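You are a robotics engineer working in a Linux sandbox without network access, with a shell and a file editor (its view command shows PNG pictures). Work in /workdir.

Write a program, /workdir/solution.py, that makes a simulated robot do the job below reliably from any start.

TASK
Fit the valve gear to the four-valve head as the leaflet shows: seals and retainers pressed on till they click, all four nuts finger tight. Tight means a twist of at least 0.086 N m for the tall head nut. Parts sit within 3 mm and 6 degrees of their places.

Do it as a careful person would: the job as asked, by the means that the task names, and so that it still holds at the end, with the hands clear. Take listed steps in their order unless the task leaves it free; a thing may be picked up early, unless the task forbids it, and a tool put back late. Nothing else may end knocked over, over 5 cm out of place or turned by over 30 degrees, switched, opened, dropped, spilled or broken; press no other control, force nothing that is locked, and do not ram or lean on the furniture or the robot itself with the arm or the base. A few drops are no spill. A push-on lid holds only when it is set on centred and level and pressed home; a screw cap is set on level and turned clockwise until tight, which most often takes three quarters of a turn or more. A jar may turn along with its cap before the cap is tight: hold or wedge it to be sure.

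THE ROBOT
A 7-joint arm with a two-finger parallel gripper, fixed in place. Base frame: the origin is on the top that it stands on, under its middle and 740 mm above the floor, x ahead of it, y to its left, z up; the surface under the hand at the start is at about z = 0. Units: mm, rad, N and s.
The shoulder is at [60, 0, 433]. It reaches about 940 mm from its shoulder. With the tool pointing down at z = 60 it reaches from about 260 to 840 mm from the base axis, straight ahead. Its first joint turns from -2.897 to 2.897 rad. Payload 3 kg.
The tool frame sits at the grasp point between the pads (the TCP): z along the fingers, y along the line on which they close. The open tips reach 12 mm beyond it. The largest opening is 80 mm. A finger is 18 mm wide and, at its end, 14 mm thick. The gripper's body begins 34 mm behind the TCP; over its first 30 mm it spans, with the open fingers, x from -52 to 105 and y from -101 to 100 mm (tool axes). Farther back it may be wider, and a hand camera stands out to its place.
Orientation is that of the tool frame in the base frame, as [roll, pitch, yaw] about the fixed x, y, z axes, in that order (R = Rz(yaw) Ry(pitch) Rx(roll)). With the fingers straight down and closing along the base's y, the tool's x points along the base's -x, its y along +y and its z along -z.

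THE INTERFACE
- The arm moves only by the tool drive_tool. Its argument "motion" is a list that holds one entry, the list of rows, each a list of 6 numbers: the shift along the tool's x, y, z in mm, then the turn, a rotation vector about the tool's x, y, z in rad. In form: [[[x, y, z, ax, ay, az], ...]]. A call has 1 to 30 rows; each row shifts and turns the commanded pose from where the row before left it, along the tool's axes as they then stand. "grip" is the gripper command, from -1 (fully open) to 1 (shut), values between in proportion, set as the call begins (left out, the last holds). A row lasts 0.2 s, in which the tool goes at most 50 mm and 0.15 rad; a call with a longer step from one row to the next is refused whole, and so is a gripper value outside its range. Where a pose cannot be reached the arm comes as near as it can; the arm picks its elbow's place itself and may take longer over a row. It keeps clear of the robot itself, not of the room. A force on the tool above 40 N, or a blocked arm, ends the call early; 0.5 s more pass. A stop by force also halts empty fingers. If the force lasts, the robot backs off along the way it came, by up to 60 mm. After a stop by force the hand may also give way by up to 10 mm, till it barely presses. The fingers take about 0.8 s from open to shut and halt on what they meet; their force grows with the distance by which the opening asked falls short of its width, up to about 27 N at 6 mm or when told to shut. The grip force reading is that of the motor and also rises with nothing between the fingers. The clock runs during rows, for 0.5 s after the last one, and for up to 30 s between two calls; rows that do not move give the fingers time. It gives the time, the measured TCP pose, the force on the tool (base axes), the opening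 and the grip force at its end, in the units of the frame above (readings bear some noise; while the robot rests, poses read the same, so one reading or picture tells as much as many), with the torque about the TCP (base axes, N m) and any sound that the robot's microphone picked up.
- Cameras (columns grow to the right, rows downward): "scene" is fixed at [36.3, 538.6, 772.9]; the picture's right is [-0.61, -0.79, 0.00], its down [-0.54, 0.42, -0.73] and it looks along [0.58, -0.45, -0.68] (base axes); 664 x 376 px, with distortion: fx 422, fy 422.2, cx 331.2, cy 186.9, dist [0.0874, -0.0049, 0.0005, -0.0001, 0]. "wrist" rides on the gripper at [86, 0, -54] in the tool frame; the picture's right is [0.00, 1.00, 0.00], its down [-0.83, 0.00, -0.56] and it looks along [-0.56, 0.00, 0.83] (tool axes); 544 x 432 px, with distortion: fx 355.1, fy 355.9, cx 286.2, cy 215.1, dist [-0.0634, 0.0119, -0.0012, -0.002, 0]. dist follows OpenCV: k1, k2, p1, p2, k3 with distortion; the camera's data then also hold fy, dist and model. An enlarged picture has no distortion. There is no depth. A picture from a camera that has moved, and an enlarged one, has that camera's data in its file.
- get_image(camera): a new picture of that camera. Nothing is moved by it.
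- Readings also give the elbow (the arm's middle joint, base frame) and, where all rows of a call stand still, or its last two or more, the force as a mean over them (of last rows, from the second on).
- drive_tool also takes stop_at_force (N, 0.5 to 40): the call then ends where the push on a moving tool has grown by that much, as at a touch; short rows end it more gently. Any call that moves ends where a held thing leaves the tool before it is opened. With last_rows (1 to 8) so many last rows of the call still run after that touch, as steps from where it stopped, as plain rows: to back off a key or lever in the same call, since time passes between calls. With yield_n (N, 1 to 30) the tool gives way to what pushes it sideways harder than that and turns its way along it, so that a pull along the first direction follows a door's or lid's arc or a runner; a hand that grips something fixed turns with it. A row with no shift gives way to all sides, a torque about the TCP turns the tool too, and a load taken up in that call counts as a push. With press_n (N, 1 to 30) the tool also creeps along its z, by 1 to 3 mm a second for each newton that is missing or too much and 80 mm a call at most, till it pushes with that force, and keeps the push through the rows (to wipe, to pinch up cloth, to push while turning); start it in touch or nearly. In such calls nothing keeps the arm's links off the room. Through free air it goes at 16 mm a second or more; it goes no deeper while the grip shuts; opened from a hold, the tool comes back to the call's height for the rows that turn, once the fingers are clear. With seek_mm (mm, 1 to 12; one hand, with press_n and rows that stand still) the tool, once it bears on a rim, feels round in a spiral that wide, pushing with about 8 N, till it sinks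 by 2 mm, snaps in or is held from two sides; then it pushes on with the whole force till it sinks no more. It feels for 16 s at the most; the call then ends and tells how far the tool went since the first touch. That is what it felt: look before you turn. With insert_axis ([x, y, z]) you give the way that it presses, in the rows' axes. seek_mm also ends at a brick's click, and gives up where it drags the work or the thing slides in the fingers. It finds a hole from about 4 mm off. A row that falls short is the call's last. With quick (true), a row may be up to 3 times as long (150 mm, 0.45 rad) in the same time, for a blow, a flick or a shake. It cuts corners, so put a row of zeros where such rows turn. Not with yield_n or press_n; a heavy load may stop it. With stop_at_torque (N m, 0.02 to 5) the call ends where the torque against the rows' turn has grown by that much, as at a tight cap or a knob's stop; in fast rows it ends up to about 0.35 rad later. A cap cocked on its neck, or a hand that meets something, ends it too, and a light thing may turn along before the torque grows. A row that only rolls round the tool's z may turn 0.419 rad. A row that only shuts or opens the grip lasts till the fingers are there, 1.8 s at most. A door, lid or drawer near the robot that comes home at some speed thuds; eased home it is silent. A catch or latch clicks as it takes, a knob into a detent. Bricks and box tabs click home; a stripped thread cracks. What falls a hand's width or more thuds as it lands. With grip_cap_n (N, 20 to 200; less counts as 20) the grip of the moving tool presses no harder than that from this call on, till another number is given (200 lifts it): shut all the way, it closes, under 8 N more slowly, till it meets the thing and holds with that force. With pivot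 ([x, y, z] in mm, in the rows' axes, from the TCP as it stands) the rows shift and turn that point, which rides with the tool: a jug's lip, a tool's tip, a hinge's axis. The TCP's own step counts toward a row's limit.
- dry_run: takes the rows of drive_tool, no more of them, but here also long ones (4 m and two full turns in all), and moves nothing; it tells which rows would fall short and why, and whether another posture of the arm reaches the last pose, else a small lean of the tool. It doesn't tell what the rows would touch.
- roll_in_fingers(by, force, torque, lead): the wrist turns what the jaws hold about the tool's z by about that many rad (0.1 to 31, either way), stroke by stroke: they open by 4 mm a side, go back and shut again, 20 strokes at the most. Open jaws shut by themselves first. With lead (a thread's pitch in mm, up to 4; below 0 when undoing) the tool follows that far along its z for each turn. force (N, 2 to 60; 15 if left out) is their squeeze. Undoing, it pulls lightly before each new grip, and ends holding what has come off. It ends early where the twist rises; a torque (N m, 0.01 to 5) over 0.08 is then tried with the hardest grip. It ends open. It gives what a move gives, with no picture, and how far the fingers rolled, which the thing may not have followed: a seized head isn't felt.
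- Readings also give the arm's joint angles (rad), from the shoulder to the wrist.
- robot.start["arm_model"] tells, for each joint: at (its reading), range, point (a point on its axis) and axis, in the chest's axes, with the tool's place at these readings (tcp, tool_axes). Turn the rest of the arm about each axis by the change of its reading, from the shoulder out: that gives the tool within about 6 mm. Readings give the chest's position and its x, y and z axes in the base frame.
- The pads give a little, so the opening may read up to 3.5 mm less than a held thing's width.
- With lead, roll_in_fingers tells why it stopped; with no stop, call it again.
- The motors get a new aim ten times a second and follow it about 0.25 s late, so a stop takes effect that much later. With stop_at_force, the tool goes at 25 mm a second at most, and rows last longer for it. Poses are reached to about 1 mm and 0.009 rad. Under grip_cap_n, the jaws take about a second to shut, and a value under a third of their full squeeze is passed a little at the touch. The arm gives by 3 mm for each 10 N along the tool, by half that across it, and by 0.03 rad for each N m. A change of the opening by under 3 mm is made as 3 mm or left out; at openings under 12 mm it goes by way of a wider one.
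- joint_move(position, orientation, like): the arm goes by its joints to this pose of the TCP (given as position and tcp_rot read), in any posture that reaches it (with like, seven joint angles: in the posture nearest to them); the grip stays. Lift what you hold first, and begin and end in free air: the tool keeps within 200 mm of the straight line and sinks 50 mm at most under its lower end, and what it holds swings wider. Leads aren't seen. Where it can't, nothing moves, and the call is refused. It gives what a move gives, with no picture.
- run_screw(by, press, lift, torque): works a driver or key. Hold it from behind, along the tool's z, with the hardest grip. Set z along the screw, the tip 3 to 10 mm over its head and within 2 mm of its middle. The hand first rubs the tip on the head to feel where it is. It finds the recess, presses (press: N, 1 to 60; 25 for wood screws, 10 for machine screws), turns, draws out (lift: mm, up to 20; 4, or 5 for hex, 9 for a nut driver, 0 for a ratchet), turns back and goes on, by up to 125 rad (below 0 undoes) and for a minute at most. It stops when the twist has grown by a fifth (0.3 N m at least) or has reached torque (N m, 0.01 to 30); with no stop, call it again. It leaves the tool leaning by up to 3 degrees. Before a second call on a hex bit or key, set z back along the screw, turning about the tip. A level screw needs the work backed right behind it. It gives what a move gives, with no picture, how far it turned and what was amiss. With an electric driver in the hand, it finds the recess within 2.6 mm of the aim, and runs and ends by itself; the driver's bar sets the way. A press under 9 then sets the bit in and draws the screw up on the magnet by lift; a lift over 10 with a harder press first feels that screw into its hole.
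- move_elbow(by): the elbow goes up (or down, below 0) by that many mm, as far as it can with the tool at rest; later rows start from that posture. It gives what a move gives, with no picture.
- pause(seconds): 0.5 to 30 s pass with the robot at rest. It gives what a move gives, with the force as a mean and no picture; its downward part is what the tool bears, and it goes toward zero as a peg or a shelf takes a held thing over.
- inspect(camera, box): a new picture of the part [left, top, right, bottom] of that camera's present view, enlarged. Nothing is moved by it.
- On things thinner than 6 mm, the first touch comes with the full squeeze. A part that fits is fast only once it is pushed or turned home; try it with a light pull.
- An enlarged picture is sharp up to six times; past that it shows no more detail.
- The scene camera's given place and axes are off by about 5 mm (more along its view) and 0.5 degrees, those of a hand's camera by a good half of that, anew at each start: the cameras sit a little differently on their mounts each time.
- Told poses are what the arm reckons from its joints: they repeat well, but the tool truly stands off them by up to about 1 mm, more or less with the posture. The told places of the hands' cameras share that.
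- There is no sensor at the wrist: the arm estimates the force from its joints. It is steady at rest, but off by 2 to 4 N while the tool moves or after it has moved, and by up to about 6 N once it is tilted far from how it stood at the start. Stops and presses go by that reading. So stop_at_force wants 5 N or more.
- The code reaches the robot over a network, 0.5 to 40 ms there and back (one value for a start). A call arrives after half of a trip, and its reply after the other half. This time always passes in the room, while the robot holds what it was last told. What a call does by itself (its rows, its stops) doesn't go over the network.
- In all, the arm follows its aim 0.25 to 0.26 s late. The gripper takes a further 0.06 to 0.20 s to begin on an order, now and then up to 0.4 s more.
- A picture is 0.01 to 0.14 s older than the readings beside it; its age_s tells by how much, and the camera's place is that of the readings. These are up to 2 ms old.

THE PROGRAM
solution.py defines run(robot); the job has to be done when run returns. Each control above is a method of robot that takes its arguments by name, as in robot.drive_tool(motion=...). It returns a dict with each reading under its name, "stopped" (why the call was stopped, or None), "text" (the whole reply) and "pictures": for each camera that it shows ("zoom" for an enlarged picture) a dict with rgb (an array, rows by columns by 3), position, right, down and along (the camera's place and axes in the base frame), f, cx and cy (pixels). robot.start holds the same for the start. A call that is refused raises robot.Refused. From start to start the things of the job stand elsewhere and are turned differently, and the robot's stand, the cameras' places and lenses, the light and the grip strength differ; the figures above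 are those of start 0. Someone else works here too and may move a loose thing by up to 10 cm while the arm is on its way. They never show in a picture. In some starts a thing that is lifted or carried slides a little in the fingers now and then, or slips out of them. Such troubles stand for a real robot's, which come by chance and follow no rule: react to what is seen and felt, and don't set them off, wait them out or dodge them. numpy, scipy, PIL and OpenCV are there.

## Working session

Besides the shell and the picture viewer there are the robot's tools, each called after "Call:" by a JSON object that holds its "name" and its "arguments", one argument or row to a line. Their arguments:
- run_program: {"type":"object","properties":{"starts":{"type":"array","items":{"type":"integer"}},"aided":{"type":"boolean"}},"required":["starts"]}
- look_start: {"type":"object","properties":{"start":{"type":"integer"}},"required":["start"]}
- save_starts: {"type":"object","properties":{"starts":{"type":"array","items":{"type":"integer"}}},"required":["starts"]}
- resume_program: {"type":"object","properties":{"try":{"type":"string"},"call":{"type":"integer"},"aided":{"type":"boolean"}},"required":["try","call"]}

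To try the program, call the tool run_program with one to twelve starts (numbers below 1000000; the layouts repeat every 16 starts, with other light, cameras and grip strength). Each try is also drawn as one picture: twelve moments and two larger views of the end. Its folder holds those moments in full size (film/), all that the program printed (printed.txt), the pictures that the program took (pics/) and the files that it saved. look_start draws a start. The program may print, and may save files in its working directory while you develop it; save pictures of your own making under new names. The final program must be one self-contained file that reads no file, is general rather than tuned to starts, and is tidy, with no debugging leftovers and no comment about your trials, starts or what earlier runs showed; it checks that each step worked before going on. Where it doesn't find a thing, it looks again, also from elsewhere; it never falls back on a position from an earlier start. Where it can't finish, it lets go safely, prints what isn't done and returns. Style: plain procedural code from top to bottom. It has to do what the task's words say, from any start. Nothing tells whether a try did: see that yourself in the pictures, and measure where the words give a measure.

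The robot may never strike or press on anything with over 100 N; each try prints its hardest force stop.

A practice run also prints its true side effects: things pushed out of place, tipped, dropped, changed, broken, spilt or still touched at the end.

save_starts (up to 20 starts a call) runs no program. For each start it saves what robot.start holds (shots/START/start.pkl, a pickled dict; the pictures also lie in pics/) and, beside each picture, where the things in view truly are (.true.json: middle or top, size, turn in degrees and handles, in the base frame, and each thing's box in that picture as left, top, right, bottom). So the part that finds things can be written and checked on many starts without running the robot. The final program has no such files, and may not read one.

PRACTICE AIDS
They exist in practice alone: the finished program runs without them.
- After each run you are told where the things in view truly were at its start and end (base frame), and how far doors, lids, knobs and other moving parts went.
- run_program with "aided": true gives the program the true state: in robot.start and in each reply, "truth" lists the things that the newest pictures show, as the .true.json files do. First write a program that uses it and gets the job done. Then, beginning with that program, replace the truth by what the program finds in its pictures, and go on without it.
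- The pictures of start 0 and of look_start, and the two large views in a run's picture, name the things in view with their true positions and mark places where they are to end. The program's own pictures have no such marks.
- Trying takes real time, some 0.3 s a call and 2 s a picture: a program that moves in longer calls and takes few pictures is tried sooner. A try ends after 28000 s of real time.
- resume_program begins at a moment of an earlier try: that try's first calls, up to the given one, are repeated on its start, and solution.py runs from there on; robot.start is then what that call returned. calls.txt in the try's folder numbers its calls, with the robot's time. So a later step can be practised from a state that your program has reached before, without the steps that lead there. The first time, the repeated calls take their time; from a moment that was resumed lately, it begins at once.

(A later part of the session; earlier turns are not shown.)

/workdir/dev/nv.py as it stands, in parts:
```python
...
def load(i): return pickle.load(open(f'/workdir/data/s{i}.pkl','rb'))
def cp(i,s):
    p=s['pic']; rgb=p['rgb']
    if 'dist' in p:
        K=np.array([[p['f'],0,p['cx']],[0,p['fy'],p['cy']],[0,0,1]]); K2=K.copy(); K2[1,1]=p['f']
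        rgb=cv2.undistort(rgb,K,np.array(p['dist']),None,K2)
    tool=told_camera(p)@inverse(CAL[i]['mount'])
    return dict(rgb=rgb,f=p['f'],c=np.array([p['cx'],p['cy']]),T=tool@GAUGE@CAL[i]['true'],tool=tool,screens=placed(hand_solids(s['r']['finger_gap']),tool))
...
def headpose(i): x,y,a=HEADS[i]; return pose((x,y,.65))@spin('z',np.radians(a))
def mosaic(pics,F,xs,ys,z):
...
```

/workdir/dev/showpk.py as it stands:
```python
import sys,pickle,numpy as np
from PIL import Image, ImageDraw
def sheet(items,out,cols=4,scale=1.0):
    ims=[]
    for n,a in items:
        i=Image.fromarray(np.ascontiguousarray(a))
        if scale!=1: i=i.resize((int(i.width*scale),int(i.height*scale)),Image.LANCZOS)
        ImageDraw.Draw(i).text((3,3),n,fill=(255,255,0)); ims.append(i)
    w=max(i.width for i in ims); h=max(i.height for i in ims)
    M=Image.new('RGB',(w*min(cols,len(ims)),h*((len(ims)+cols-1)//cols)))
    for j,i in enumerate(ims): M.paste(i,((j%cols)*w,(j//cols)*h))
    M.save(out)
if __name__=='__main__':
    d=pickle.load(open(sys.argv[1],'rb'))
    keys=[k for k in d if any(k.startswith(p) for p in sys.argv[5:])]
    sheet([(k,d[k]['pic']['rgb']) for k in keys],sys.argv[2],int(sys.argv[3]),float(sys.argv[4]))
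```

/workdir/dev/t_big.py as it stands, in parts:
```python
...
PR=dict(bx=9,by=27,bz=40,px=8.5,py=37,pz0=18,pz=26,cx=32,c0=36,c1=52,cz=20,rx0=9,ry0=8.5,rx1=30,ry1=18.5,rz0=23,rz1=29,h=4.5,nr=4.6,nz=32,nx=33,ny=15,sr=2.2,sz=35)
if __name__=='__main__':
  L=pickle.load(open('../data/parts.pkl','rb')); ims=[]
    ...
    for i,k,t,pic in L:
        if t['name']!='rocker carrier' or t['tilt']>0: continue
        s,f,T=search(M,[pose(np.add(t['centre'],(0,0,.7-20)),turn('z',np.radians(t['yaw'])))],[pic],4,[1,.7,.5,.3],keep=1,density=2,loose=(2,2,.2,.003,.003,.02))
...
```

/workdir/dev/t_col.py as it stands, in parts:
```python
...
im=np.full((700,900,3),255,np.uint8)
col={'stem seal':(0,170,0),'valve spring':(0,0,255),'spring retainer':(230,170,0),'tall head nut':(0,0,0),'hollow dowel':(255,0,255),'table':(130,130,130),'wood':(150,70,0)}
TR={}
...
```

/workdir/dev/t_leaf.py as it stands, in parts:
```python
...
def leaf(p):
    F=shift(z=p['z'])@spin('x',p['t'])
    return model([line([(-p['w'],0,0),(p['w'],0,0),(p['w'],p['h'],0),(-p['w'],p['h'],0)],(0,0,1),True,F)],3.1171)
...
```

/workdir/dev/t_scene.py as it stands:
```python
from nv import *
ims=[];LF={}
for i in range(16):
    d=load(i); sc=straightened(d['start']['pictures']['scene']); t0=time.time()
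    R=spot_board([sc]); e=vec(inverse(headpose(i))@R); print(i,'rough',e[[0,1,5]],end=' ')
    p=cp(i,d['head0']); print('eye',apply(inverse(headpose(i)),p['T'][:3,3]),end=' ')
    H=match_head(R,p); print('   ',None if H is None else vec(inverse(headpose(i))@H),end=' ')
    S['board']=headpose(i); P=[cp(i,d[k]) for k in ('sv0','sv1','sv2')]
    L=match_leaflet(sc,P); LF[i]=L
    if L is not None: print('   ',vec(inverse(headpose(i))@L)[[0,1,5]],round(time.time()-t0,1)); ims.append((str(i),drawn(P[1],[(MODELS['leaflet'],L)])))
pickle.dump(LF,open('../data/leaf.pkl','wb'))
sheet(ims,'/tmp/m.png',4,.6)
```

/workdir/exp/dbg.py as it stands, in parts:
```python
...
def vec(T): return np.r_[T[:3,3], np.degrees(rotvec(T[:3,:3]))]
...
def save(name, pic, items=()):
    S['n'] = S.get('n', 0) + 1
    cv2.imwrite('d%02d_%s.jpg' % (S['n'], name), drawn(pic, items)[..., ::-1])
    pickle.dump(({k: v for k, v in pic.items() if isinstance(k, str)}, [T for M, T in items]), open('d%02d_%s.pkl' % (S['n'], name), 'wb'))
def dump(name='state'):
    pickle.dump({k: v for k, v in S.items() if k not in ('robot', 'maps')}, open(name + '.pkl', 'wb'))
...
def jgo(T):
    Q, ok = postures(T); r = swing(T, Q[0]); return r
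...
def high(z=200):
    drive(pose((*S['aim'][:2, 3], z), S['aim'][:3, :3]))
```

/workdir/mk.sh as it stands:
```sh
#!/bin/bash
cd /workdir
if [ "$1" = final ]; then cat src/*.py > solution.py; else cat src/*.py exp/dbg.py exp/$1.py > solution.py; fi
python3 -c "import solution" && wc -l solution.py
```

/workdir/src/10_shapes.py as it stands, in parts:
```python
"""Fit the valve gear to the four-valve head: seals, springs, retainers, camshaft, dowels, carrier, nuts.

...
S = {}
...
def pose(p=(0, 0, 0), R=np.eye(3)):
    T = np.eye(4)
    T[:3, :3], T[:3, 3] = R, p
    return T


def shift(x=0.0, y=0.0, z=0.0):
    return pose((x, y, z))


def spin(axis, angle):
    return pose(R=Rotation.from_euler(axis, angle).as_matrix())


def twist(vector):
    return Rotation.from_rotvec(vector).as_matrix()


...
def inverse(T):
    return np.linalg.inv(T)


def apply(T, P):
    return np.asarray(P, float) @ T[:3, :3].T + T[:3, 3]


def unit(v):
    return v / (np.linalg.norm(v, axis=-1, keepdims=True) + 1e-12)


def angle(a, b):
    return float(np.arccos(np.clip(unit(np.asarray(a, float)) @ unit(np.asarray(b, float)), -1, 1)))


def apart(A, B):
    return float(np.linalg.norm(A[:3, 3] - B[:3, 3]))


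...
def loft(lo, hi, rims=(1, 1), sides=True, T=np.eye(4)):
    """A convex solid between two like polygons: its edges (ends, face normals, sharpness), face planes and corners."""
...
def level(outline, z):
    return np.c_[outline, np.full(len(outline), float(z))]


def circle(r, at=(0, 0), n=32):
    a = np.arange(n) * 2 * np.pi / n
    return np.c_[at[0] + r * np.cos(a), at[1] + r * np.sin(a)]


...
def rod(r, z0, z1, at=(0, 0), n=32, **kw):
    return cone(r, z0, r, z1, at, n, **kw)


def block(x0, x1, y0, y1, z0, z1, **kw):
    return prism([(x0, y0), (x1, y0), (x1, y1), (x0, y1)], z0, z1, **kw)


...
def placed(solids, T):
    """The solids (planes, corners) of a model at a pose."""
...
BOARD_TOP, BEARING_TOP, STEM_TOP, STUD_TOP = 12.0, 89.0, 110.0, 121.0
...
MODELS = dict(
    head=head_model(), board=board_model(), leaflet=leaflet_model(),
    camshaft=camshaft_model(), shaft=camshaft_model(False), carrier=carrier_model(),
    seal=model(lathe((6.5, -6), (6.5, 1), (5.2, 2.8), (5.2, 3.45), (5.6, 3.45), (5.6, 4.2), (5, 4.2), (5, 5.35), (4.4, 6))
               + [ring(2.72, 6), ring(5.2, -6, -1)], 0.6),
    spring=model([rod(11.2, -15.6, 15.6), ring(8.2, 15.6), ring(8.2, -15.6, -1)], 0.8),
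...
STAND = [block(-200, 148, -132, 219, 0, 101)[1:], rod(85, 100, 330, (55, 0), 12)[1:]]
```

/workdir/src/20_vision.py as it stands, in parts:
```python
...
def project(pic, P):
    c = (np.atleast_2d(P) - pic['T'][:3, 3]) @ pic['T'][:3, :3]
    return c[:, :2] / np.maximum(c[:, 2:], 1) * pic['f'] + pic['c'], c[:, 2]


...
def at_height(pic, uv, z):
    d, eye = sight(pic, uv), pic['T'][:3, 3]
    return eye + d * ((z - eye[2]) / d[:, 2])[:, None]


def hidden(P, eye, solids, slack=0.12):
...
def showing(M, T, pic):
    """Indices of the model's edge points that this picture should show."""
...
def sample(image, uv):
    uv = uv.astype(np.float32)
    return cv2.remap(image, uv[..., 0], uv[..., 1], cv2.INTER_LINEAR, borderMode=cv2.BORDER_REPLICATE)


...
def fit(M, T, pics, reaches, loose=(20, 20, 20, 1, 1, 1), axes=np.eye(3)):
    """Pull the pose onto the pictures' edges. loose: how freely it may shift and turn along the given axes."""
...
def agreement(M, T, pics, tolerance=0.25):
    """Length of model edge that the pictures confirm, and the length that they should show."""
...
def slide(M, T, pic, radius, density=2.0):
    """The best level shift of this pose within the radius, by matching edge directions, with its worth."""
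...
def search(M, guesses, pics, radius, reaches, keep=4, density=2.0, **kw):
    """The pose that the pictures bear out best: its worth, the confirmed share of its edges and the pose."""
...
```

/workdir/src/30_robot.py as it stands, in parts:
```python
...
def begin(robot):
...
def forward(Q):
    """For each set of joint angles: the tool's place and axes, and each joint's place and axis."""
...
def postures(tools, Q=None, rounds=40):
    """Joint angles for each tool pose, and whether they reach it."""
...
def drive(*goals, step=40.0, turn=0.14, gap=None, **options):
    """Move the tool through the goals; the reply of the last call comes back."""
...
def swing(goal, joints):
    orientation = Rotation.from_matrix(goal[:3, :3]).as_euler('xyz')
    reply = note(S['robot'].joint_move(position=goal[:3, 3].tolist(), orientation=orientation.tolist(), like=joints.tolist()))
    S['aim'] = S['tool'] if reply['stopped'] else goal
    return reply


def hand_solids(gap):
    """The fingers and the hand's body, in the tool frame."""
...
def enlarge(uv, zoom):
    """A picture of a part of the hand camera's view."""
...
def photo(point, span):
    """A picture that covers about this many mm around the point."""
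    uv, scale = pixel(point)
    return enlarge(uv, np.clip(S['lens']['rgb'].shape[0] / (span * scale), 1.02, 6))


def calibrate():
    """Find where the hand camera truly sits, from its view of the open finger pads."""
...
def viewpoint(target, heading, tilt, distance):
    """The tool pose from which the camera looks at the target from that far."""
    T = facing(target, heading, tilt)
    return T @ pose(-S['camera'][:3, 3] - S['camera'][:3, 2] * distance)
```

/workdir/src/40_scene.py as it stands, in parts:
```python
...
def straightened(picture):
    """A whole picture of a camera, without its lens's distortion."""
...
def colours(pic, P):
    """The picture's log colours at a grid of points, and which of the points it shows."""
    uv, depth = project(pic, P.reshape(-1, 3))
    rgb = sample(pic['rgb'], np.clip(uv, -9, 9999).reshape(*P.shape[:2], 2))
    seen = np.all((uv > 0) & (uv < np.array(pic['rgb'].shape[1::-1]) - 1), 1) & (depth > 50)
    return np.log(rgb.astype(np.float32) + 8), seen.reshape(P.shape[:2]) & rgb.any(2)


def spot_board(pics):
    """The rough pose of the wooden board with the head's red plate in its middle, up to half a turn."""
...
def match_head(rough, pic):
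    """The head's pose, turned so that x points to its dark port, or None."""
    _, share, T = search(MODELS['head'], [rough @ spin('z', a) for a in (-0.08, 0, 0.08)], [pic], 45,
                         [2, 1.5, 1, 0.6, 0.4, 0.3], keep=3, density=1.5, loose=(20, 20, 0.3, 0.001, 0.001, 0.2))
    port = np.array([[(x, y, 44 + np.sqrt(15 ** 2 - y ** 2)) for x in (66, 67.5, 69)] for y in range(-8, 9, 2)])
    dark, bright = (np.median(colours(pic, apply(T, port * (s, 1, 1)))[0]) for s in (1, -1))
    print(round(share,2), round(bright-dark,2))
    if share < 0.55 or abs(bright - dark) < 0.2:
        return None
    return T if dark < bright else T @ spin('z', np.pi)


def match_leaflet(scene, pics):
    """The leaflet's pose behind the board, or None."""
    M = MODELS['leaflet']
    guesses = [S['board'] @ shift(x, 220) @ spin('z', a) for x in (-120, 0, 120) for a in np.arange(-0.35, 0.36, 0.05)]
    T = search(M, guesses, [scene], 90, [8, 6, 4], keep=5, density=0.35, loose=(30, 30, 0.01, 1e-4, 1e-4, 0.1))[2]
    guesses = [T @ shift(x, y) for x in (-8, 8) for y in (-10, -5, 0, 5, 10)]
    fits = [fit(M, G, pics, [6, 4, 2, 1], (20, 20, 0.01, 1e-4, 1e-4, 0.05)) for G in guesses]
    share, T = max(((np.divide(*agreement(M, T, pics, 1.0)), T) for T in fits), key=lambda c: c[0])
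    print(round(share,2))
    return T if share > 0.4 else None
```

View /tmp/m.png

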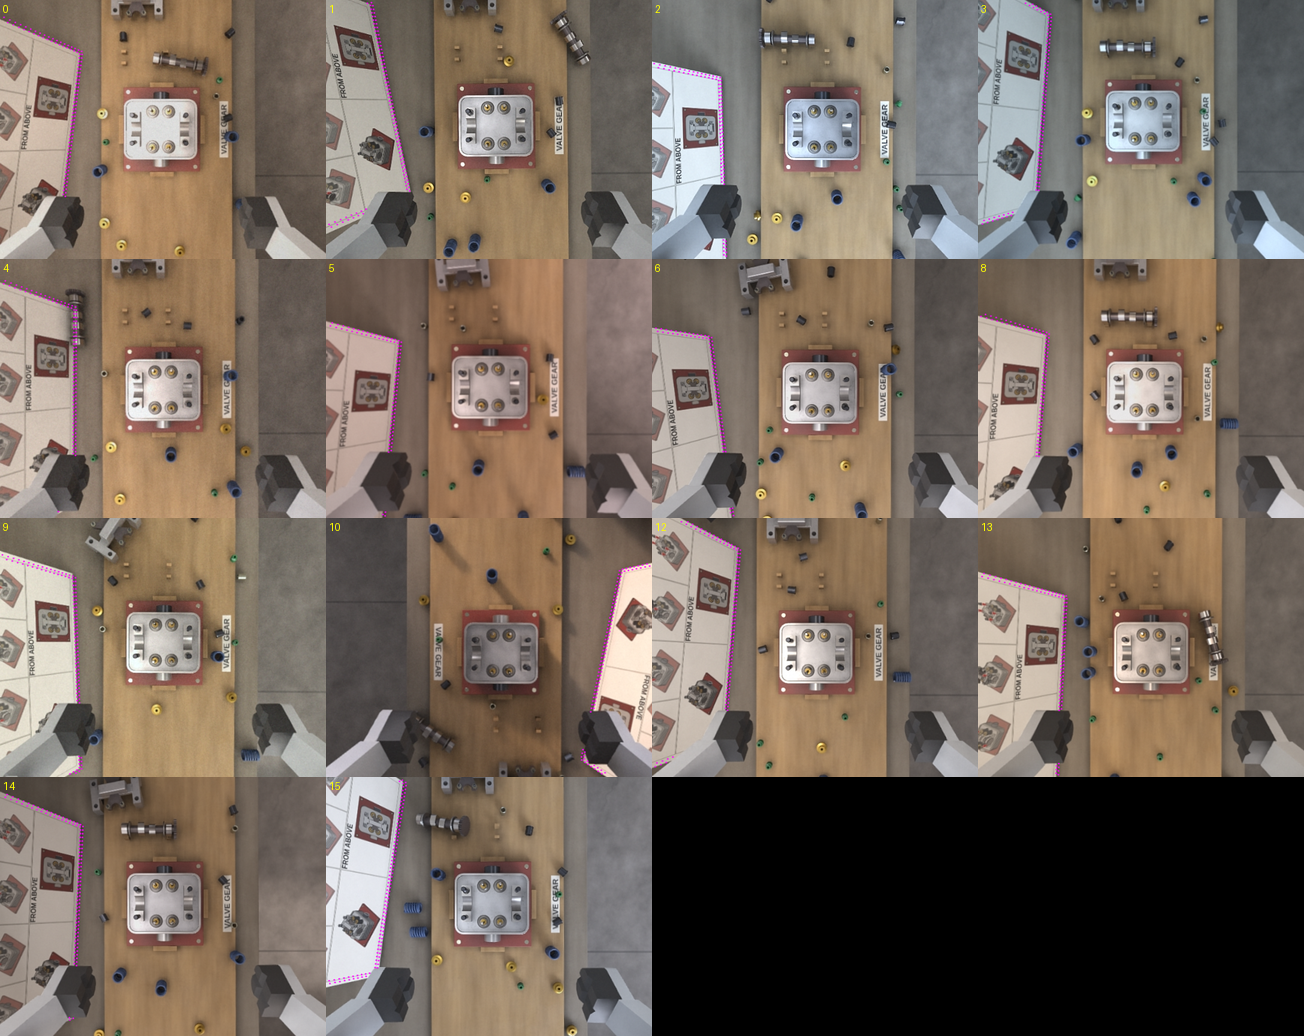

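```bash
cd /workdir && python3 - <<'E'
s=open('src/40_scene.py').read()
a=s.index('def match_leaflet')
s=s[:a]+'''def match_leaflet(pics):
    """The leaflet's pose behind the board, or None."""
    M, fits = MODELS['leaflet'], []
    guesses = [S['board'] @ shift(x, 220) @ spin('z', a) for x in (-120, 0, 120) for a in np.arange(-0.35, 0.36, 0.05)]
    for pic in pics:
        T = search(M, guesses, [pic], 90, [8, 6, 4], keep=4, density=0.35, loose=(30, 30, 0.01, 1e-4, 1e-4, 0.1))[2]
        for d in (-8, -4, 0, 4, 8):
            fits.append(fit(M, T @ shift(y=d), pics, [6, 4, 2, 1], (20, 20, 0.01, 1e-4, 1e-4, 0.05)))
    found, total, T = max(((*agreement(M, T, pics, 1.0), T) for T in fits), key=lambda c: c[0] - 0.3 * c[1])
    print(round(found/total,2))
    return T if found > 0.35 * total + 50 else None


'''
s=s.replace("    print(round(share,2), round(bright-dark,2))\n","")
open('src/40_scene.py','w').write(s)
s=open('dev/t_scene.py').read()
s=s.replace("match_leaflet(sc,P)","match_leaflet(P)").replace("print('eye',apply(inverse(headpose(i)),p['T'][:3,3]),end=' ')","").replace("print('   ',None if H is None else vec(inverse(headpose(i))@H),end=' ')","").replace("e=vec(inverse(headpose(i))@R); print(i,'rough',e[[0,1,5]],end=' ')","print(i,end=' ')")
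open('dev/t_scene.py','w').write(s)
E
cd dev && python3 t_scene.py | paste - - 
```

```text
0 0.68	    [-44.18 199.48  -6.62] 2.0
1 0.72	    [ 61.73 229.21  12.12] 2.0
2 0.72	    [-98.53 212.93   1.55] 2.0
3 0.78	    [ 24.15 216.09  -4.36] 2.1
4 0.66	    [-36.6  190.65  -0.28] 2.0
5 0.72	    [-110.74  211.28   -5.33] 1.9
6 0.77	    [-89.48 209.84   6.88] 2.1
7 0.71	    [ 19.16 224.22  -7.37] 2.1
8 0.76	    [-89.25 222.06  -3.58] 2.0
9 0.69	    [-60.97 187.78   2.15] 2.1
10 0.62	    [ 31.88 215.04 -11.4 ] 2.0
11 0.69	    [ 28.63 182.2   -2.22] 2.0
12 0.65	    [ 15.41 184.94  -4.45] 2.0
13 0.7	    [-88.07 194.    -2.76] 2.1
14 0.75	    [-38.24 189.79  -2.76] 2.0
15 0.71	    [ 54.23 216.66  -7.26] 2.1
```

```bash
cd /workdir && sed -i '/print(round(found\/total,2))/d' src/40_scene.py && cat > src/50_parts.py <<'E'
# ---------------------------------------------------------------- finding the loose parts

TINTS = dict(seal=(-0.6, 0.04), spring=(-0.28, -0.5), retainer=(-0.02, 0.33), nut=(-0.16, -0.3), dowel=(-0.09, -0.1))


def shapes(kind, T):
    return placed(MODELS[kind]['solids'], T)


def fixtures():
    """The solids of all that stands higher than the board and stays where it is."""
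    out = STAND + shapes('head', S['head']) + shapes('leaflet', S['leaflet'])
    return out + [solid for kind, seat in S['fitted'] for solid in shapes(kind, S['head'] @ seat)]


def cover(pic, solids, margin):
    """The mask of the picture that the solids take up, widened by so many pixels."""
    mask = np.zeros(pic['rgb'].shape[:2], np.uint8)
    for _, corners in solids:
        uv, depth = project(pic, corners)
        if depth.min() > 5:
            cv2.fillConvexPoly(mask, cv2.convexHull(np.clip(uv, -9000, 9000).astype(np.int32)), 1)
    return cv2.dilate(mask, np.ones((2 * margin + 1,) * 2, np.uint8)) > 0


def spots(pic, known):
    """Pixels at which something small stands out from the board or the table, the clearest first, with its tint."""
    scale = pic['f'] / (pic['T'][2, 3] - BOARD_TOP)
    rgb = cv2.GaussianBlur(pic['rgb'], (0, 0), 0.8 * scale)
    L = np.log(rgb.astype(np.float32) + 8)
    d = L - np.log(cv2.medianBlur(rgb, 2 * int(24 * scale) + 1).astype(np.float32) + 8)
    odd = np.sqrt(4 * (d[..., 0] - d[..., 1]) ** 2 + 4 * (d[..., 1] - d[..., 2]) ** 2 + d.mean(2) ** 2)
    odd[cover(pic, fixtures() + known, 2) | cover(pic, pic['screens'], int(12 * scale))] = 0
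    weight = cv2.GaussianBlur(odd ** 2, (0, 0), 3.5 * scale)
    strength = cv2.GaussianBlur(odd, (0, 0), 3.5 * scale)
    peaks = np.argwhere((strength > 0.15) & (strength == cv2.dilate(strength, np.ones((int(13 * scale) | 1,) * 2))))
    mean = cv2.GaussianBlur((L - S['wood']) * odd[..., None] ** 2, (0, 0), 3.5 * scale) / (weight[..., None] + 1e-6)
    out = []
    for v, u in sorted(peaks, key=lambda p: -strength[p[0], p[1]]):
        x, y, _ = apply(inverse(S['board']), at_height(pic, (u, v), 8)[0])
        if abs(x) < 520 and -200 < y < 330 and 6 < u < odd.shape[1] - 7 and 6 < v < odd.shape[0] - 7:
            out.append(((u, v), -np.diff(mean[v, u]), strength[v, u]))
    return out


E
cat > dev/t_spot.py <<'E'
from nv import *
LF=pickle.load(open('../data/leaf.pkl','rb'))
NM={'stem seal':'seal','valve spring':'spring','spring retainer':'retainer','tall head nut':'nut','hollow dowel':'dowel','camshaft':'camshaft','rocker carrier':'carrier'}
def scene(i):
    d=load(i); S['board']=S['head']=headpose(i); S['leaflet']=LF[i]; S['fitted']=[]
    P=[cp(i,d[k]) for k in d if k.startswith('sv') and '_' in k]
    S['wood']=np.median(np.log(mosaic(P,S['head'],np.arange(-340,340,5.),np.arange(-120,120,5.),12)+8.).reshape(-1,3),0)
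    return d,P
if __name__=='__main__':
  ims=[]
  for i in map(int,sys.argv[1:]):
    d,P=scene(i); im=mosaic(P,S['head'],np.arange(-450,450,1.2),np.arange(270,-220,-1.2),12); pts=[]
    known=[placed([rod(62,-25,25)[1:]],pose(t['centre']))[0] for t in d['truth'] if t['name'] in('camshaft','rocker carrier')]
    for p in P:
        for uv,tint,s in spots(p,known):
            X=at_height(p,uv,18)[0]; pts.append((*X,s)); x,y,_=apply(inverse(S['head']),X); c=(int((x+450)/1.2),int((270-y)/1.2))
            cv2.circle(im,c,11,(255,0,255) if s>.25 else (0,255,255),1); cv2.putText(im,'%d'%(s*100),(c[0]+10,c[1]),0,.35,(255,255,255))
    pts=np.array(pts); print(i,len(pts),[(t['name'][-6:],round(max([0]+list(pts[np.linalg.norm(pts[:,:2]-t['centre'][:2],axis=1)<16,3])),2)) for t in d['truth'] if t['name'] not in('camshaft','rocker carrier') and max([0]+list(pts[np.linalg.norm(pts[:,:2]-t['centre'][:2],axis=1)<16,3]))<.4])
    ims.append((str(i),im))
  sheet(ims[:6],'/tmp/m.png',2)
E
cd dev && python3 t_spot.py 10 5 9 2 11 15 0 1 3 4 6 7 8 12 13 14
```

```text
10 141 [(' dowel', np.float64(0.37))]
5 135 []
9 136 []
2 134 []
11 107 []
15 150 []
0 108 []
1 165 []
3 124 []
4 124 []
6 151 []
7 131 []
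8 116 []
12 142 []
13 122 []
14 118 []
```

View /tmp/m.png

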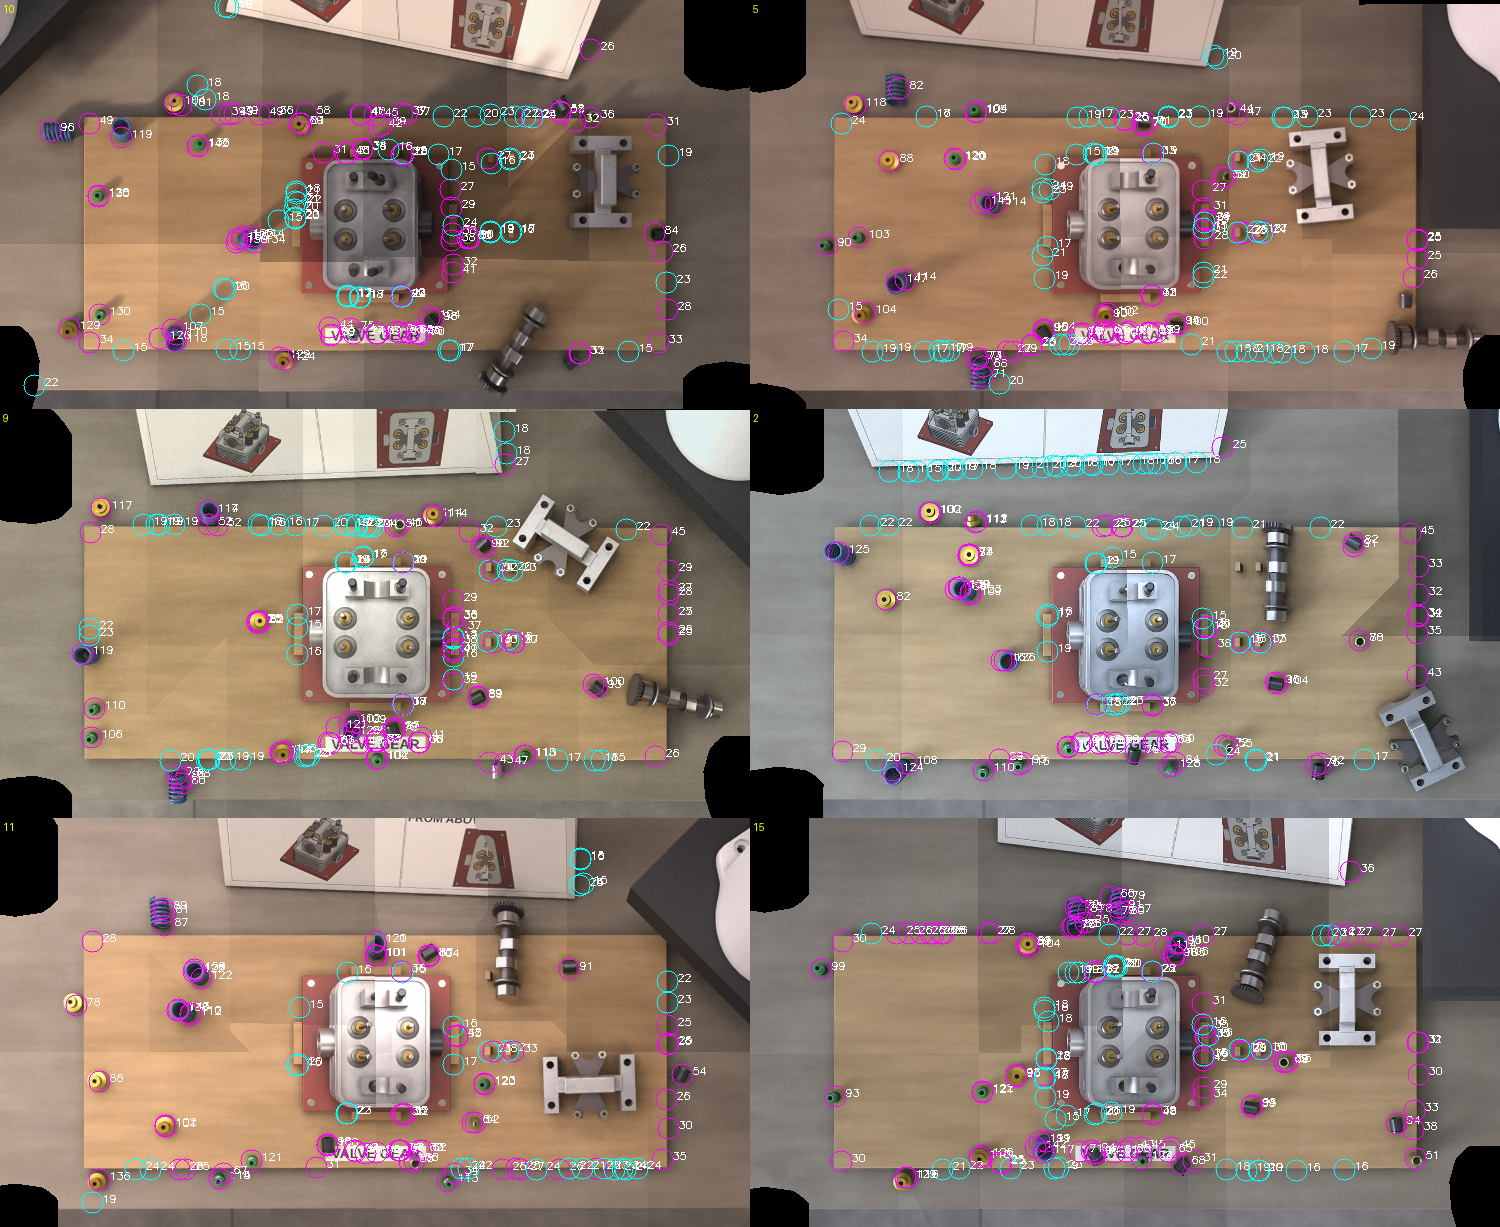

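```bash
cd /workdir && cat > src/45_ways.py <<'E'
# ---------------------------------------------------------------- keeping clear

def shapes(kind, T):
    return placed(MODELS[kind]['solids'], T)


def fixtures():
    """The solids of all that stands higher than the board and stays where it is."""
    out = STAND + shapes('head', S['head']) + placed(RIM, S['head']) + shapes('leaflet', S['leaflet'])
    return out + [solid for kind, seat in S['fitted'] for solid in shapes(kind, S['head'] @ seat)]


def obstacles(but=None):
    loose = [solid for thing in S['things'] if thing is not but for solid in shapes(thing['kind'], thing['T'])]
    return fixtures() + shapes('board', S['board']) + loose


def relief(solids, centre, half, cell, wider, higher):
    """A height map of the table with the solids on it, each made wider and higher by a margin."""
    n = int(half / cell)
    corner = np.asarray(centre[:2]) - n * cell
    heights = np.full((2 * n + 1,) * 2, S['board'][2, 3] + higher, np.float32)
    for planes, corners in solids:
        lo = np.maximum((corners.min(0)[:2] - 1.5 * wider - corner) / cell, 0).astype(int)
        hi = np.minimum((corners.max(0)[:2] + 1.5 * wider - corner) / cell + 2, 2 * n + 1).astype(int)
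        if np.all(hi > lo):
            nx, ny, nz, d = planes.T
            x, y = (corner[k] + cell * np.arange(lo[k], hi[k]) for k in (0, 1))
            room = d + wider * np.hypot(nx, ny) + higher * np.abs(nz) - x[:, None, None] * nx - y[:, None] * ny
            up = nz > -1e-4
            top, bottom = (room[..., up] / np.maximum(nz[up], 1e-4)).min(2), (room[..., ~up] / nz[~up]).max(2)
            patch = heights[lo[0]:hi[0], lo[1]:hi[1]]
            np.maximum(patch, np.where(top > bottom, top, -99), out=patch, casting='unsafe')
    return heights, corner, cell


def above(chart, P):
    heights, corner, cell = chart
    i = np.clip((P[..., :2] - corner) / cell + 0.5, 0, len(heights) - 1).astype(np.int16)
    return P[..., 2] - heights[i[..., 0], i[..., 1]]


def headroom(chart, tools, points):
    """How high each tool pose keeps these points of the tool over a height map."""
    chunks = [tools[i:i + 100] for i in range(0, len(tools), 100)]
    return np.concatenate([above(chart, points @ T[:, :3, :3].transpose(0, 2, 1) + T[:, None, :3, 3]).min(1) for T in chunks] + [[]])


def surface(solids, spacing):
    """Points all over the solids' surfaces."""
    out = []
    for planes, corners in solids:
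        axes = [np.linspace(a, b, int((b - a) / spacing) + 2) for a, b in zip(corners.min(0), corners.max(0))]
        grid = np.stack(np.meshgrid(*axes), -1).reshape(-1, 3)
        depth = (grid @ planes[:, :3].T - planes[:, 3]).max(1)
        out += [grid[(depth < 1e-6) & (depth > -0.6 * spacing)], corners]
    return np.concatenate(out)


def hand_points(gap, spacing):
    """The fingers, the hand's body, its camera and the wrist as points in the tool frame."""
    camera = [(25, -46), (74, -60), (100, -47), (115, -70), (92, -89), (25, -89)]
    bulk = [block(-24, 24, -104, 104, -50, -32), block(-34, 34, -104, 104, -108, -50), block(-55, -24, -20, 20, -88, -44.5),
            loft(*([(x, y, z) for x, z in camera[1:5]] for y in (-18, 18))), block(24, 90, -18, 18, -92, -58),
            block(-52, 52, -90, 52, -150, -108)]
    return np.r_[surface(hand_solids(gap)[1:], spacing), surface([piece[1:] for piece in bulk], 4 + 1.5 * spacing)]


def reachable(tools):
    """Joint angles for the tool poses, and a price for each: low for an easy posture, endless where there is none."""
    Q, ok = postures(tools)
    _, _, joints, _ = forward(Q)
    arm = np.stack([joints[:, 6], joints[:, 5]] + [joints[:, 5] * k + joints[:, 3] * (1 - k) for k in (0.8, 0.6, 0.4)], 1)
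    ok &= above(relief(shapes('leaflet', S['leaflet']) + STAND[:1], (300, 0), 1000, 20, 70, 70), arm).min(1) > 0
    lo, hi = S['arm']['range'].T
    room = np.minimum(Q - lo, hi - Q)
    room[:, 3] = np.minimum(room[:, 3], Q[:, 3] - 0.62)
    price = (np.maximum(0.45 - room, 0) ** 2).sum(1) * 8 + 0.3 * np.abs(Q[:, 2]) + 0.1 * np.abs(Q[:, 4])
    return Q, np.where(ok & (room[:, 3] > 0), price, np.inf)


def travel(goal, gap=None):
    """Go to a pose, or to the nearest height above it, hopping over whatever is in the way."""
    Q = postures(goal)[0][0]
    steps = int(max(np.abs(Q - S['joints']).max() / 0.08, apart(goal, S['aim']) / 20)) + 2
    share = np.linspace(0, 1, steps)[:, None]
    p, R, _, _ = forward(S['joints'] + share * (Q - S['joints']))
    p += (1 - share) * (S['aim'][:3, 3] - p[0]) + share * (goal[:3, 3] - p[-1])
    p[:, 2:] = (1 - share) * p[0, 2] + share * p[-1, 2]
    way = np.array([S['aim']] + [pose(*step) for step in zip(p[1:-1], R[1:-1])] + [goal])
    points = hand_points(80 if gap else S['gap'], 7)
    if S['held']:
        points = np.r_[points, surface(shapes(S['held']['kind'], S['held']['G']), 7)]
    chart = relief(obstacles(), (p[0] + p[-1]) / 2, apart(way[0], goal) + 300, 4, 12, 10)
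    need = p[:, 2] + np.maximum(-headroom(chart, way, points), 0)
    apart_by = np.abs(np.arange(steps) - np.arange(steps)[:, None])
    way[:, 2, 3] = np.maximum((need - 25 * np.maximum(apart_by - 1, 0) - 999 * (need <= p[:, 2])).max(1), p[:, 2])
    reply = drive(way[0])
    if not reply['stopped']:
        reply = drive(*way[1:], gap=gap)
    if not reply['stopped'] and not S['held'] and way[-1, 2, 3] > 120 and np.abs(Q - S['joints']).max() > 0.6:
        reply = swing(way[-1], Q)
    return not reply['stopped'] and apart(S['tool'], way[-1]) < 6


def vantage(target, distance, unlike=(0, 0, -1), by=0.0, headings=None):
    """An easy tool pose from which the camera has a free view of the target, so far off the given direction."""
    headings = np.radians(np.arange(0, 360, 15)) if headings is None else headings
    options = [(h, t, k) for h in headings for t in (-0.25, 0, 0.2, 0.4, 0.59, 0.8) for k in (1, 1.35)]
    tools = np.array([viewpoint(target, h, t, distance * k) for h, t, k in options])
    cameras, solids = tools @ S['camera'], fixtures()
    Q, price = reachable(tools)
    price += [3 * abs(angle(C[:3, 2], unlike) - by) + 3 * (k - 1) for C, (_, _, k) in zip(cameras, options)]
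    price += 0.25 * np.abs(Q - S['joints']).max(1)
    price[headroom(relief(obstacles(), target, 500, 4, 15, 15), tools, hand_points(80, 7)) < 0] = np.inf
    around = np.asarray(target) + level(circle(12, n=6), 0)
    for i in np.argsort(price)[:60]:
        price[i] += hidden(around, cameras[i, :3, 3], [s for s in solids if (s[0][:, :3] @ target - s[0][:, 3]).max() > 14]).sum()
    return tools[price.argmin()] if np.isfinite(price.min()) else None


def view(target, distance, **wishes):
    """Bring the camera to where it sees the target."""
    goal = vantage(target, distance, **wishes)
    return goal is not None and travel(goal, None if S['held'] else 80)


E
python3 - <<'E'
s=open('/workdir/src/10_shapes.py').read()
s=s.rstrip()+'''
RIM = [block(*box, 66, 70.7)[1:] for s in (-1, 1) for box in ((s * 52, s * 56, -60, 60), (-48, 48, s * 64, s * 68))]
'''+'\n\n'
open('/workdir/src/10_shapes.py','w').write(s)
E
cat > src/50_parts.py <<'E'
# ---------------------------------------------------------------- finding the loose parts

COUNT = dict(seal=4, spring=4, retainer=4, camshaft=1, dowel=2, carrier=1, nut=4)
SMALL = dict(seal=(6, 6.5), spring=(17, 11.5), retainer=(6, 11), dowel=(8, 6), nut=(8, 6.5))  # half height, radius
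TINTS = dict(seal=(-0.6, 0.04), spring=(-0.28, -0.5), retainer=(-0.02, 0.33), nut=(-0.16, -0.3), dowel=(-0.09, -0.1))
FINE = [1, 0.7, 0.5, 0.3, 0.2, 0.2]


def cover(pic, solids, margin):
    """The mask of the picture that the solids take up, widened by so many pixels."""
    mask = np.zeros(pic['rgb'].shape[:2], np.uint8)
    for _, corners in solids:
        uv, depth = project(pic, corners)
        if depth.min() > 5:
            cv2.fillConvexPoly(mask, cv2.convexHull(np.clip(uv, -9000, 9000).astype(np.int32)), 1)
    return cv2.dilate(mask, np.ones((2 * margin + 1,) * 2, np.uint8)) > 0


def spots(pic, least):
    """Places at which something small stands out from the board or the table: how clearly, where, and its tint."""
    scale = pic['f'] / (pic['T'][2, 3] - BOARD_TOP)
    rgb = cv2.GaussianBlur(pic['rgb'], (0, 0), 0.8 * scale)
    L = np.log(rgb.astype(np.float32) + 8)
    d = L - np.log(cv2.medianBlur(rgb, 2 * int(24 * scale) + 1).astype(np.float32) + 8)
    odd = np.sqrt(4 * (np.diff(d) ** 2).sum(2) + d.mean(2) ** 2)
    odd[cover(pic, fixtures(), 2) | cover(pic, pic['screens'], int(12 * scale))] = 0
    strength, weight, mean = (cv2.GaussianBlur(a, (0, 0), 3.5 * scale) for a in (odd, odd ** 2, L * odd[..., None] ** 2))
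    peaks = np.argwhere((strength > least) & (strength == cv2.dilate(strength, np.ones((int(13 * scale) | 1,) * 2))))
    out = []
    for v, u in peaks:
        around = sample(strength, (circle(20 * scale) + (u, v))[None])[0]
        clear = strength[v, u] - 0.8 * np.minimum(around[:16], around[16:]).max()
        point = at_height(pic, (u, v), 15)[0]
        x, y, _ = apply(inverse(S['board']), point)
        if clear > least and abs(x) < 520 and -200 < y < 330 and min(u, v, odd.shape[1] - u, odd.shape[0] - v) > 8:
            out.append((clear, point, -np.diff(mean[v, u] / weight[v, u] - S['wood'])))
    return out


def ground(p):
    """The height of the table, the board or the head's plate under a point."""
    x, y, _ = apply(inverse(S['board']), p)
    on_plate, on_board = abs(x) < 87 and abs(y) < 79, abs(x) < 349 and -149 < y < 129
    return S['board'][2, 3] + (21.5 if on_plate else BOARD_TOP if on_board else 0)


def attitudes(kind):
    """Ways in which a part may stand, lie or lean, each with the height of its origin."""
    if kind == 'camshaft':
        return [(spin('z', a) @ spin('x', b), 17 + 40 * abs(b)) for a in np.arange(0, 6.28, 0.1309) for b in (-0.2, 0, 0.2)]
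    if kind == 'carrier':
        return [(spin('z', a), 0) for a in np.arange(0, 3.14, 0.1122)]
    half, radius = SMALL[kind]
    out = []
    for tilt in np.radians([0, 30, 60, 90] + [125, 155, 180] * (kind in ('seal', 'retainer', 'nut'))):
        count = max(int(21 * np.sin(tilt)), 3 if kind == 'nut' else 1)
        out += [(spin('z', 2 * np.pi * k / count + 0.35 * k * (count == 3)) @ spin('y', tilt) @ spin('z', np.pi / 6),
                 np.hypot(half * np.cos(tilt), radius * np.sin(tilt))) for k in range(count)]
    return out


def sighted(pic, point, height):
    """The point on the line of sight through the given one that is so high over the ground."""
    uv = project(pic, point)[0]
    return at_height(pic, uv, ground(at_height(pic, uv, BOARD_TOP + height)[0]) + height)[0]


def rested(kind, T, pics):
    """The pose squared up with the ground, if the part stands or lies flat on it."""
    half, radius = SMALL[kind]
    axis = T[:3, 2]
    flat = abs(axis[2]) < 0.7
    aim = unit(axis * (1, 1, 0)) if flat else np.array([0, 0, np.sign(axis[2])])
    if angle(axis, aim) > 0.25:
        return T
    height = radius if flat else half
    p = sighted(pics[0], T[:3, 3], height) if len(pics) == 1 else (*T[:2, 3], ground(T[:3, 3]) + height)
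    R = twist(unit(np.cross(axis, aim)) * angle(axis, aim)) @ T[:3, :3]
    level_fit = fit(MODELS[kind], pose(p, R), pics, FINE[1:], (2, 2, 0.05, 0.001, 0.001, 0.1))
    free, held = (np.divide(*agreement(MODELS[kind], U, pics, 0.2)) for U in (T, level_fit))
    return level_fit if held > 0.9 * free else T


def identify(kind, point, pics, radius):
    """The pose of a part of this kind near the point: its worth, the confirmed share of its edges and the pose."""
    guesses = [pose(sighted(pics[0], point, height)) @ R for R, height in attitudes(kind)]
    rise = 3 if len(pics) > 1 else 0.3
    if kind in SMALL:
        worth, share, T = search(MODELS[kind], guesses, pics, radius, [1.5] + FINE, keep=8, density=3,
                                 loose=(3, 3, rise, 0.15, 0.15, 0.15))
        return worth, share, rested(kind, T, pics)
    M, reaches, loose = MODELS['shaft' if kind == 'camshaft' else kind], [3, 2, 1.5, 1, 0.7, 0.5, 0.4], (9, 9, 3, 0.15, 0.15, 0.15)
    worth, share, T = search(M, guesses, pics, radius, reaches, keep=6, density=1, loose=loose)
    if kind == 'camshaft':
        rolls = [T @ spin('y', a) for a in np.arange(0, 6.28, 0.1745)]
        rolls.sort(key=lambda U: -agreement(MODELS[kind], U, pics, 0.5) @ np.array([1, -0.4]))
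        worth, share, T = search(MODELS[kind], rolls[:4], pics, 1, reaches[3:], loose=loose)
    return worth, share, T


def add(kind, T):
    S['things'].append(dict(kind=kind, T=T, tries=0))
    return S['things'][-1]


def missing(kind):
    return COUNT[kind] - sum(k == kind for k, _ in S['fitted']) - sum(thing['kind'] == kind for thing in S['things'])


def claimed(point, eye, margin):
    """Whether a known part lies on the line of sight to this point."""
    solids = [solid for thing in S['things'] for solid in shapes(thing['kind'], thing['T'])]
    beyond = point + unit(point - eye) * 30
    return hidden(beyond[None], eye, [(planes, corners + margin * unit(corners - corners.mean(0))) for planes, corners in solids], -margin)[0]


def large_part(kind, wide, centre):
    """Look for the camshaft or the carrier in a wide picture, and make sure of it in an enlarged one."""
    M = MODELS['shaft' if kind == 'camshaft' else kind]
    places = [centre + S['board'][:3, :3] @ (x, y, 0) for x in (-100, 100) for y in (-105, 105)]
    turns = attitudes(kind)[1::6] if kind == 'camshaft' else attitudes(kind)[::2]
    ranked = sorted((slide(M, pose((*p[:2], 10 + height)) @ R, wide, 110, 0.6) for p in places for R, height in turns), key=lambda c: -c[0])
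    tried = []
    for worth, T in ranked:
        point = T[:3, 3] + (0, 0, 20 * (kind == 'carrier'))
        if len(tried) < 2 and worth > ranked[0][0] - 60 and all(np.linalg.norm(point - p) > 45 for p in tried):
            tried.append(point)
            pic = screened(photo(point, 170))
            _, share, T = identify(kind, T[:3, 3], [pic], 30)
            save('big_%s_%d' % (kind, share * 100), pic, [(MODELS[kind], T)]); print('  big', kind, round(worth), round(share, 2), vec(T))
            if share > 0.5 and len(showing(MODELS[kind], T, pic)) > 350:
                return add(kind, T)


def screened(pic):
    pic['screens'] += fixtures() + shapes('board', S['board'])[:1]
    return pic


def scan(centre, least):
    """From where the camera is, find the parts around a point that aren't known yet."""
    wide = screened(photo(centre, 9999))
    for kind in ('carrier', 'camshaft'):
        if missing(kind):
            large_part(kind, wide, centre)
    size, found = np.array(S['lens']['rgb'].shape[1::-1]), []
    for corner in ((0, 0), (1, 0), (0, 1), (1, 1)):
        found += spots(enlarge(size * corner, 1.9), least)
    seen = []
    for clear, point, tint in sorted(found, key=lambda c: -c[0]):
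        kinds = [kind for kind in SMALL if missing(kind) and np.linalg.norm(tint - TINTS[kind]) < 0.3]
        if kinds and all(np.linalg.norm(point - p) > 11 for p in seen) and not claimed(point, wide['T'][:3, 3], 4):
            seen.append(point)
            pic = screened(photo(point, 60))
            (worth, share, T), kind = max(((identify(kind, point, [pic], 14), kind) for kind in kinds), key=lambda c: c[0][0])
            pic['meta'] = (point, tint, clear, kind, share)
            save('%s_%d' % (kind, share * 100), pic, [(MODELS[kind], T)]); print('  spot', round(clear, 2), tint, kind, round(worth), round(share, 2), T[:3, 3], round(np.degrees(angle(T[:3, 2], (0, 0, 1)))))
            if share > 0.5:
                add(kind, T)
    return wide


E
cat > exp/e4.py <<'E'
def run(robot):
    begin(robot); t0 = time.process_time()
    S.update(things=[], fitted=[])
    scene = straightened(robot.start['pictures']['scene'])
    rough = spot_board([scene])
    S['board'] = S['head'] = rough; S['leaflet'] = shift(z=-500)
    goal = vantage(apply(rough, (0, 0, 70)), 440); 
    high(370); jgo(goal); print('cal', calibrate())
    S['board'] = S['head'] = match_head(rough, photo(apply(rough, (0, 0, 70)), 290)); print('head', vec(S['head']))
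    wide = photo(apply(rough, (0, 0, 70)), 9999)
    S['leaflet'] = match_leaflet([wide]); print('leaflet', vec(inverse(S['head']) @ S['leaflet']))
    P = np.dstack([*np.meshgrid(np.r_[-250:-100:5, 100:250:5], np.arange(-110, 120, 5)), np.full((46, 60), 12)])
    L, seen = colours(wide, apply(S['board'], P)); S['wood'] = np.median(L[seen], 0)
    along = np.arctan2(*S['board'][1::-1, 0])
    for x in (0, 250, -250):
        centre = apply(S['board'], (x, 10, 12))
        print('view', view(centre, 440, headings=[along + k * np.pi / 4 for k in range(8)]), S['joints'], 'cpu', time.process_time() - t0)
        pic = scan(centre, 0.22); save('wide', pic)
    print('missing', {k: missing(k) for k in COUNT if missing(k)}, 'cpu', time.process_time() - t0); dump()
E
sed -i "s/'d%02d_%s/'d%03d_%s/g" exp/dbg.py; ./mk.sh e4
```

```text
1005 solution.py
```

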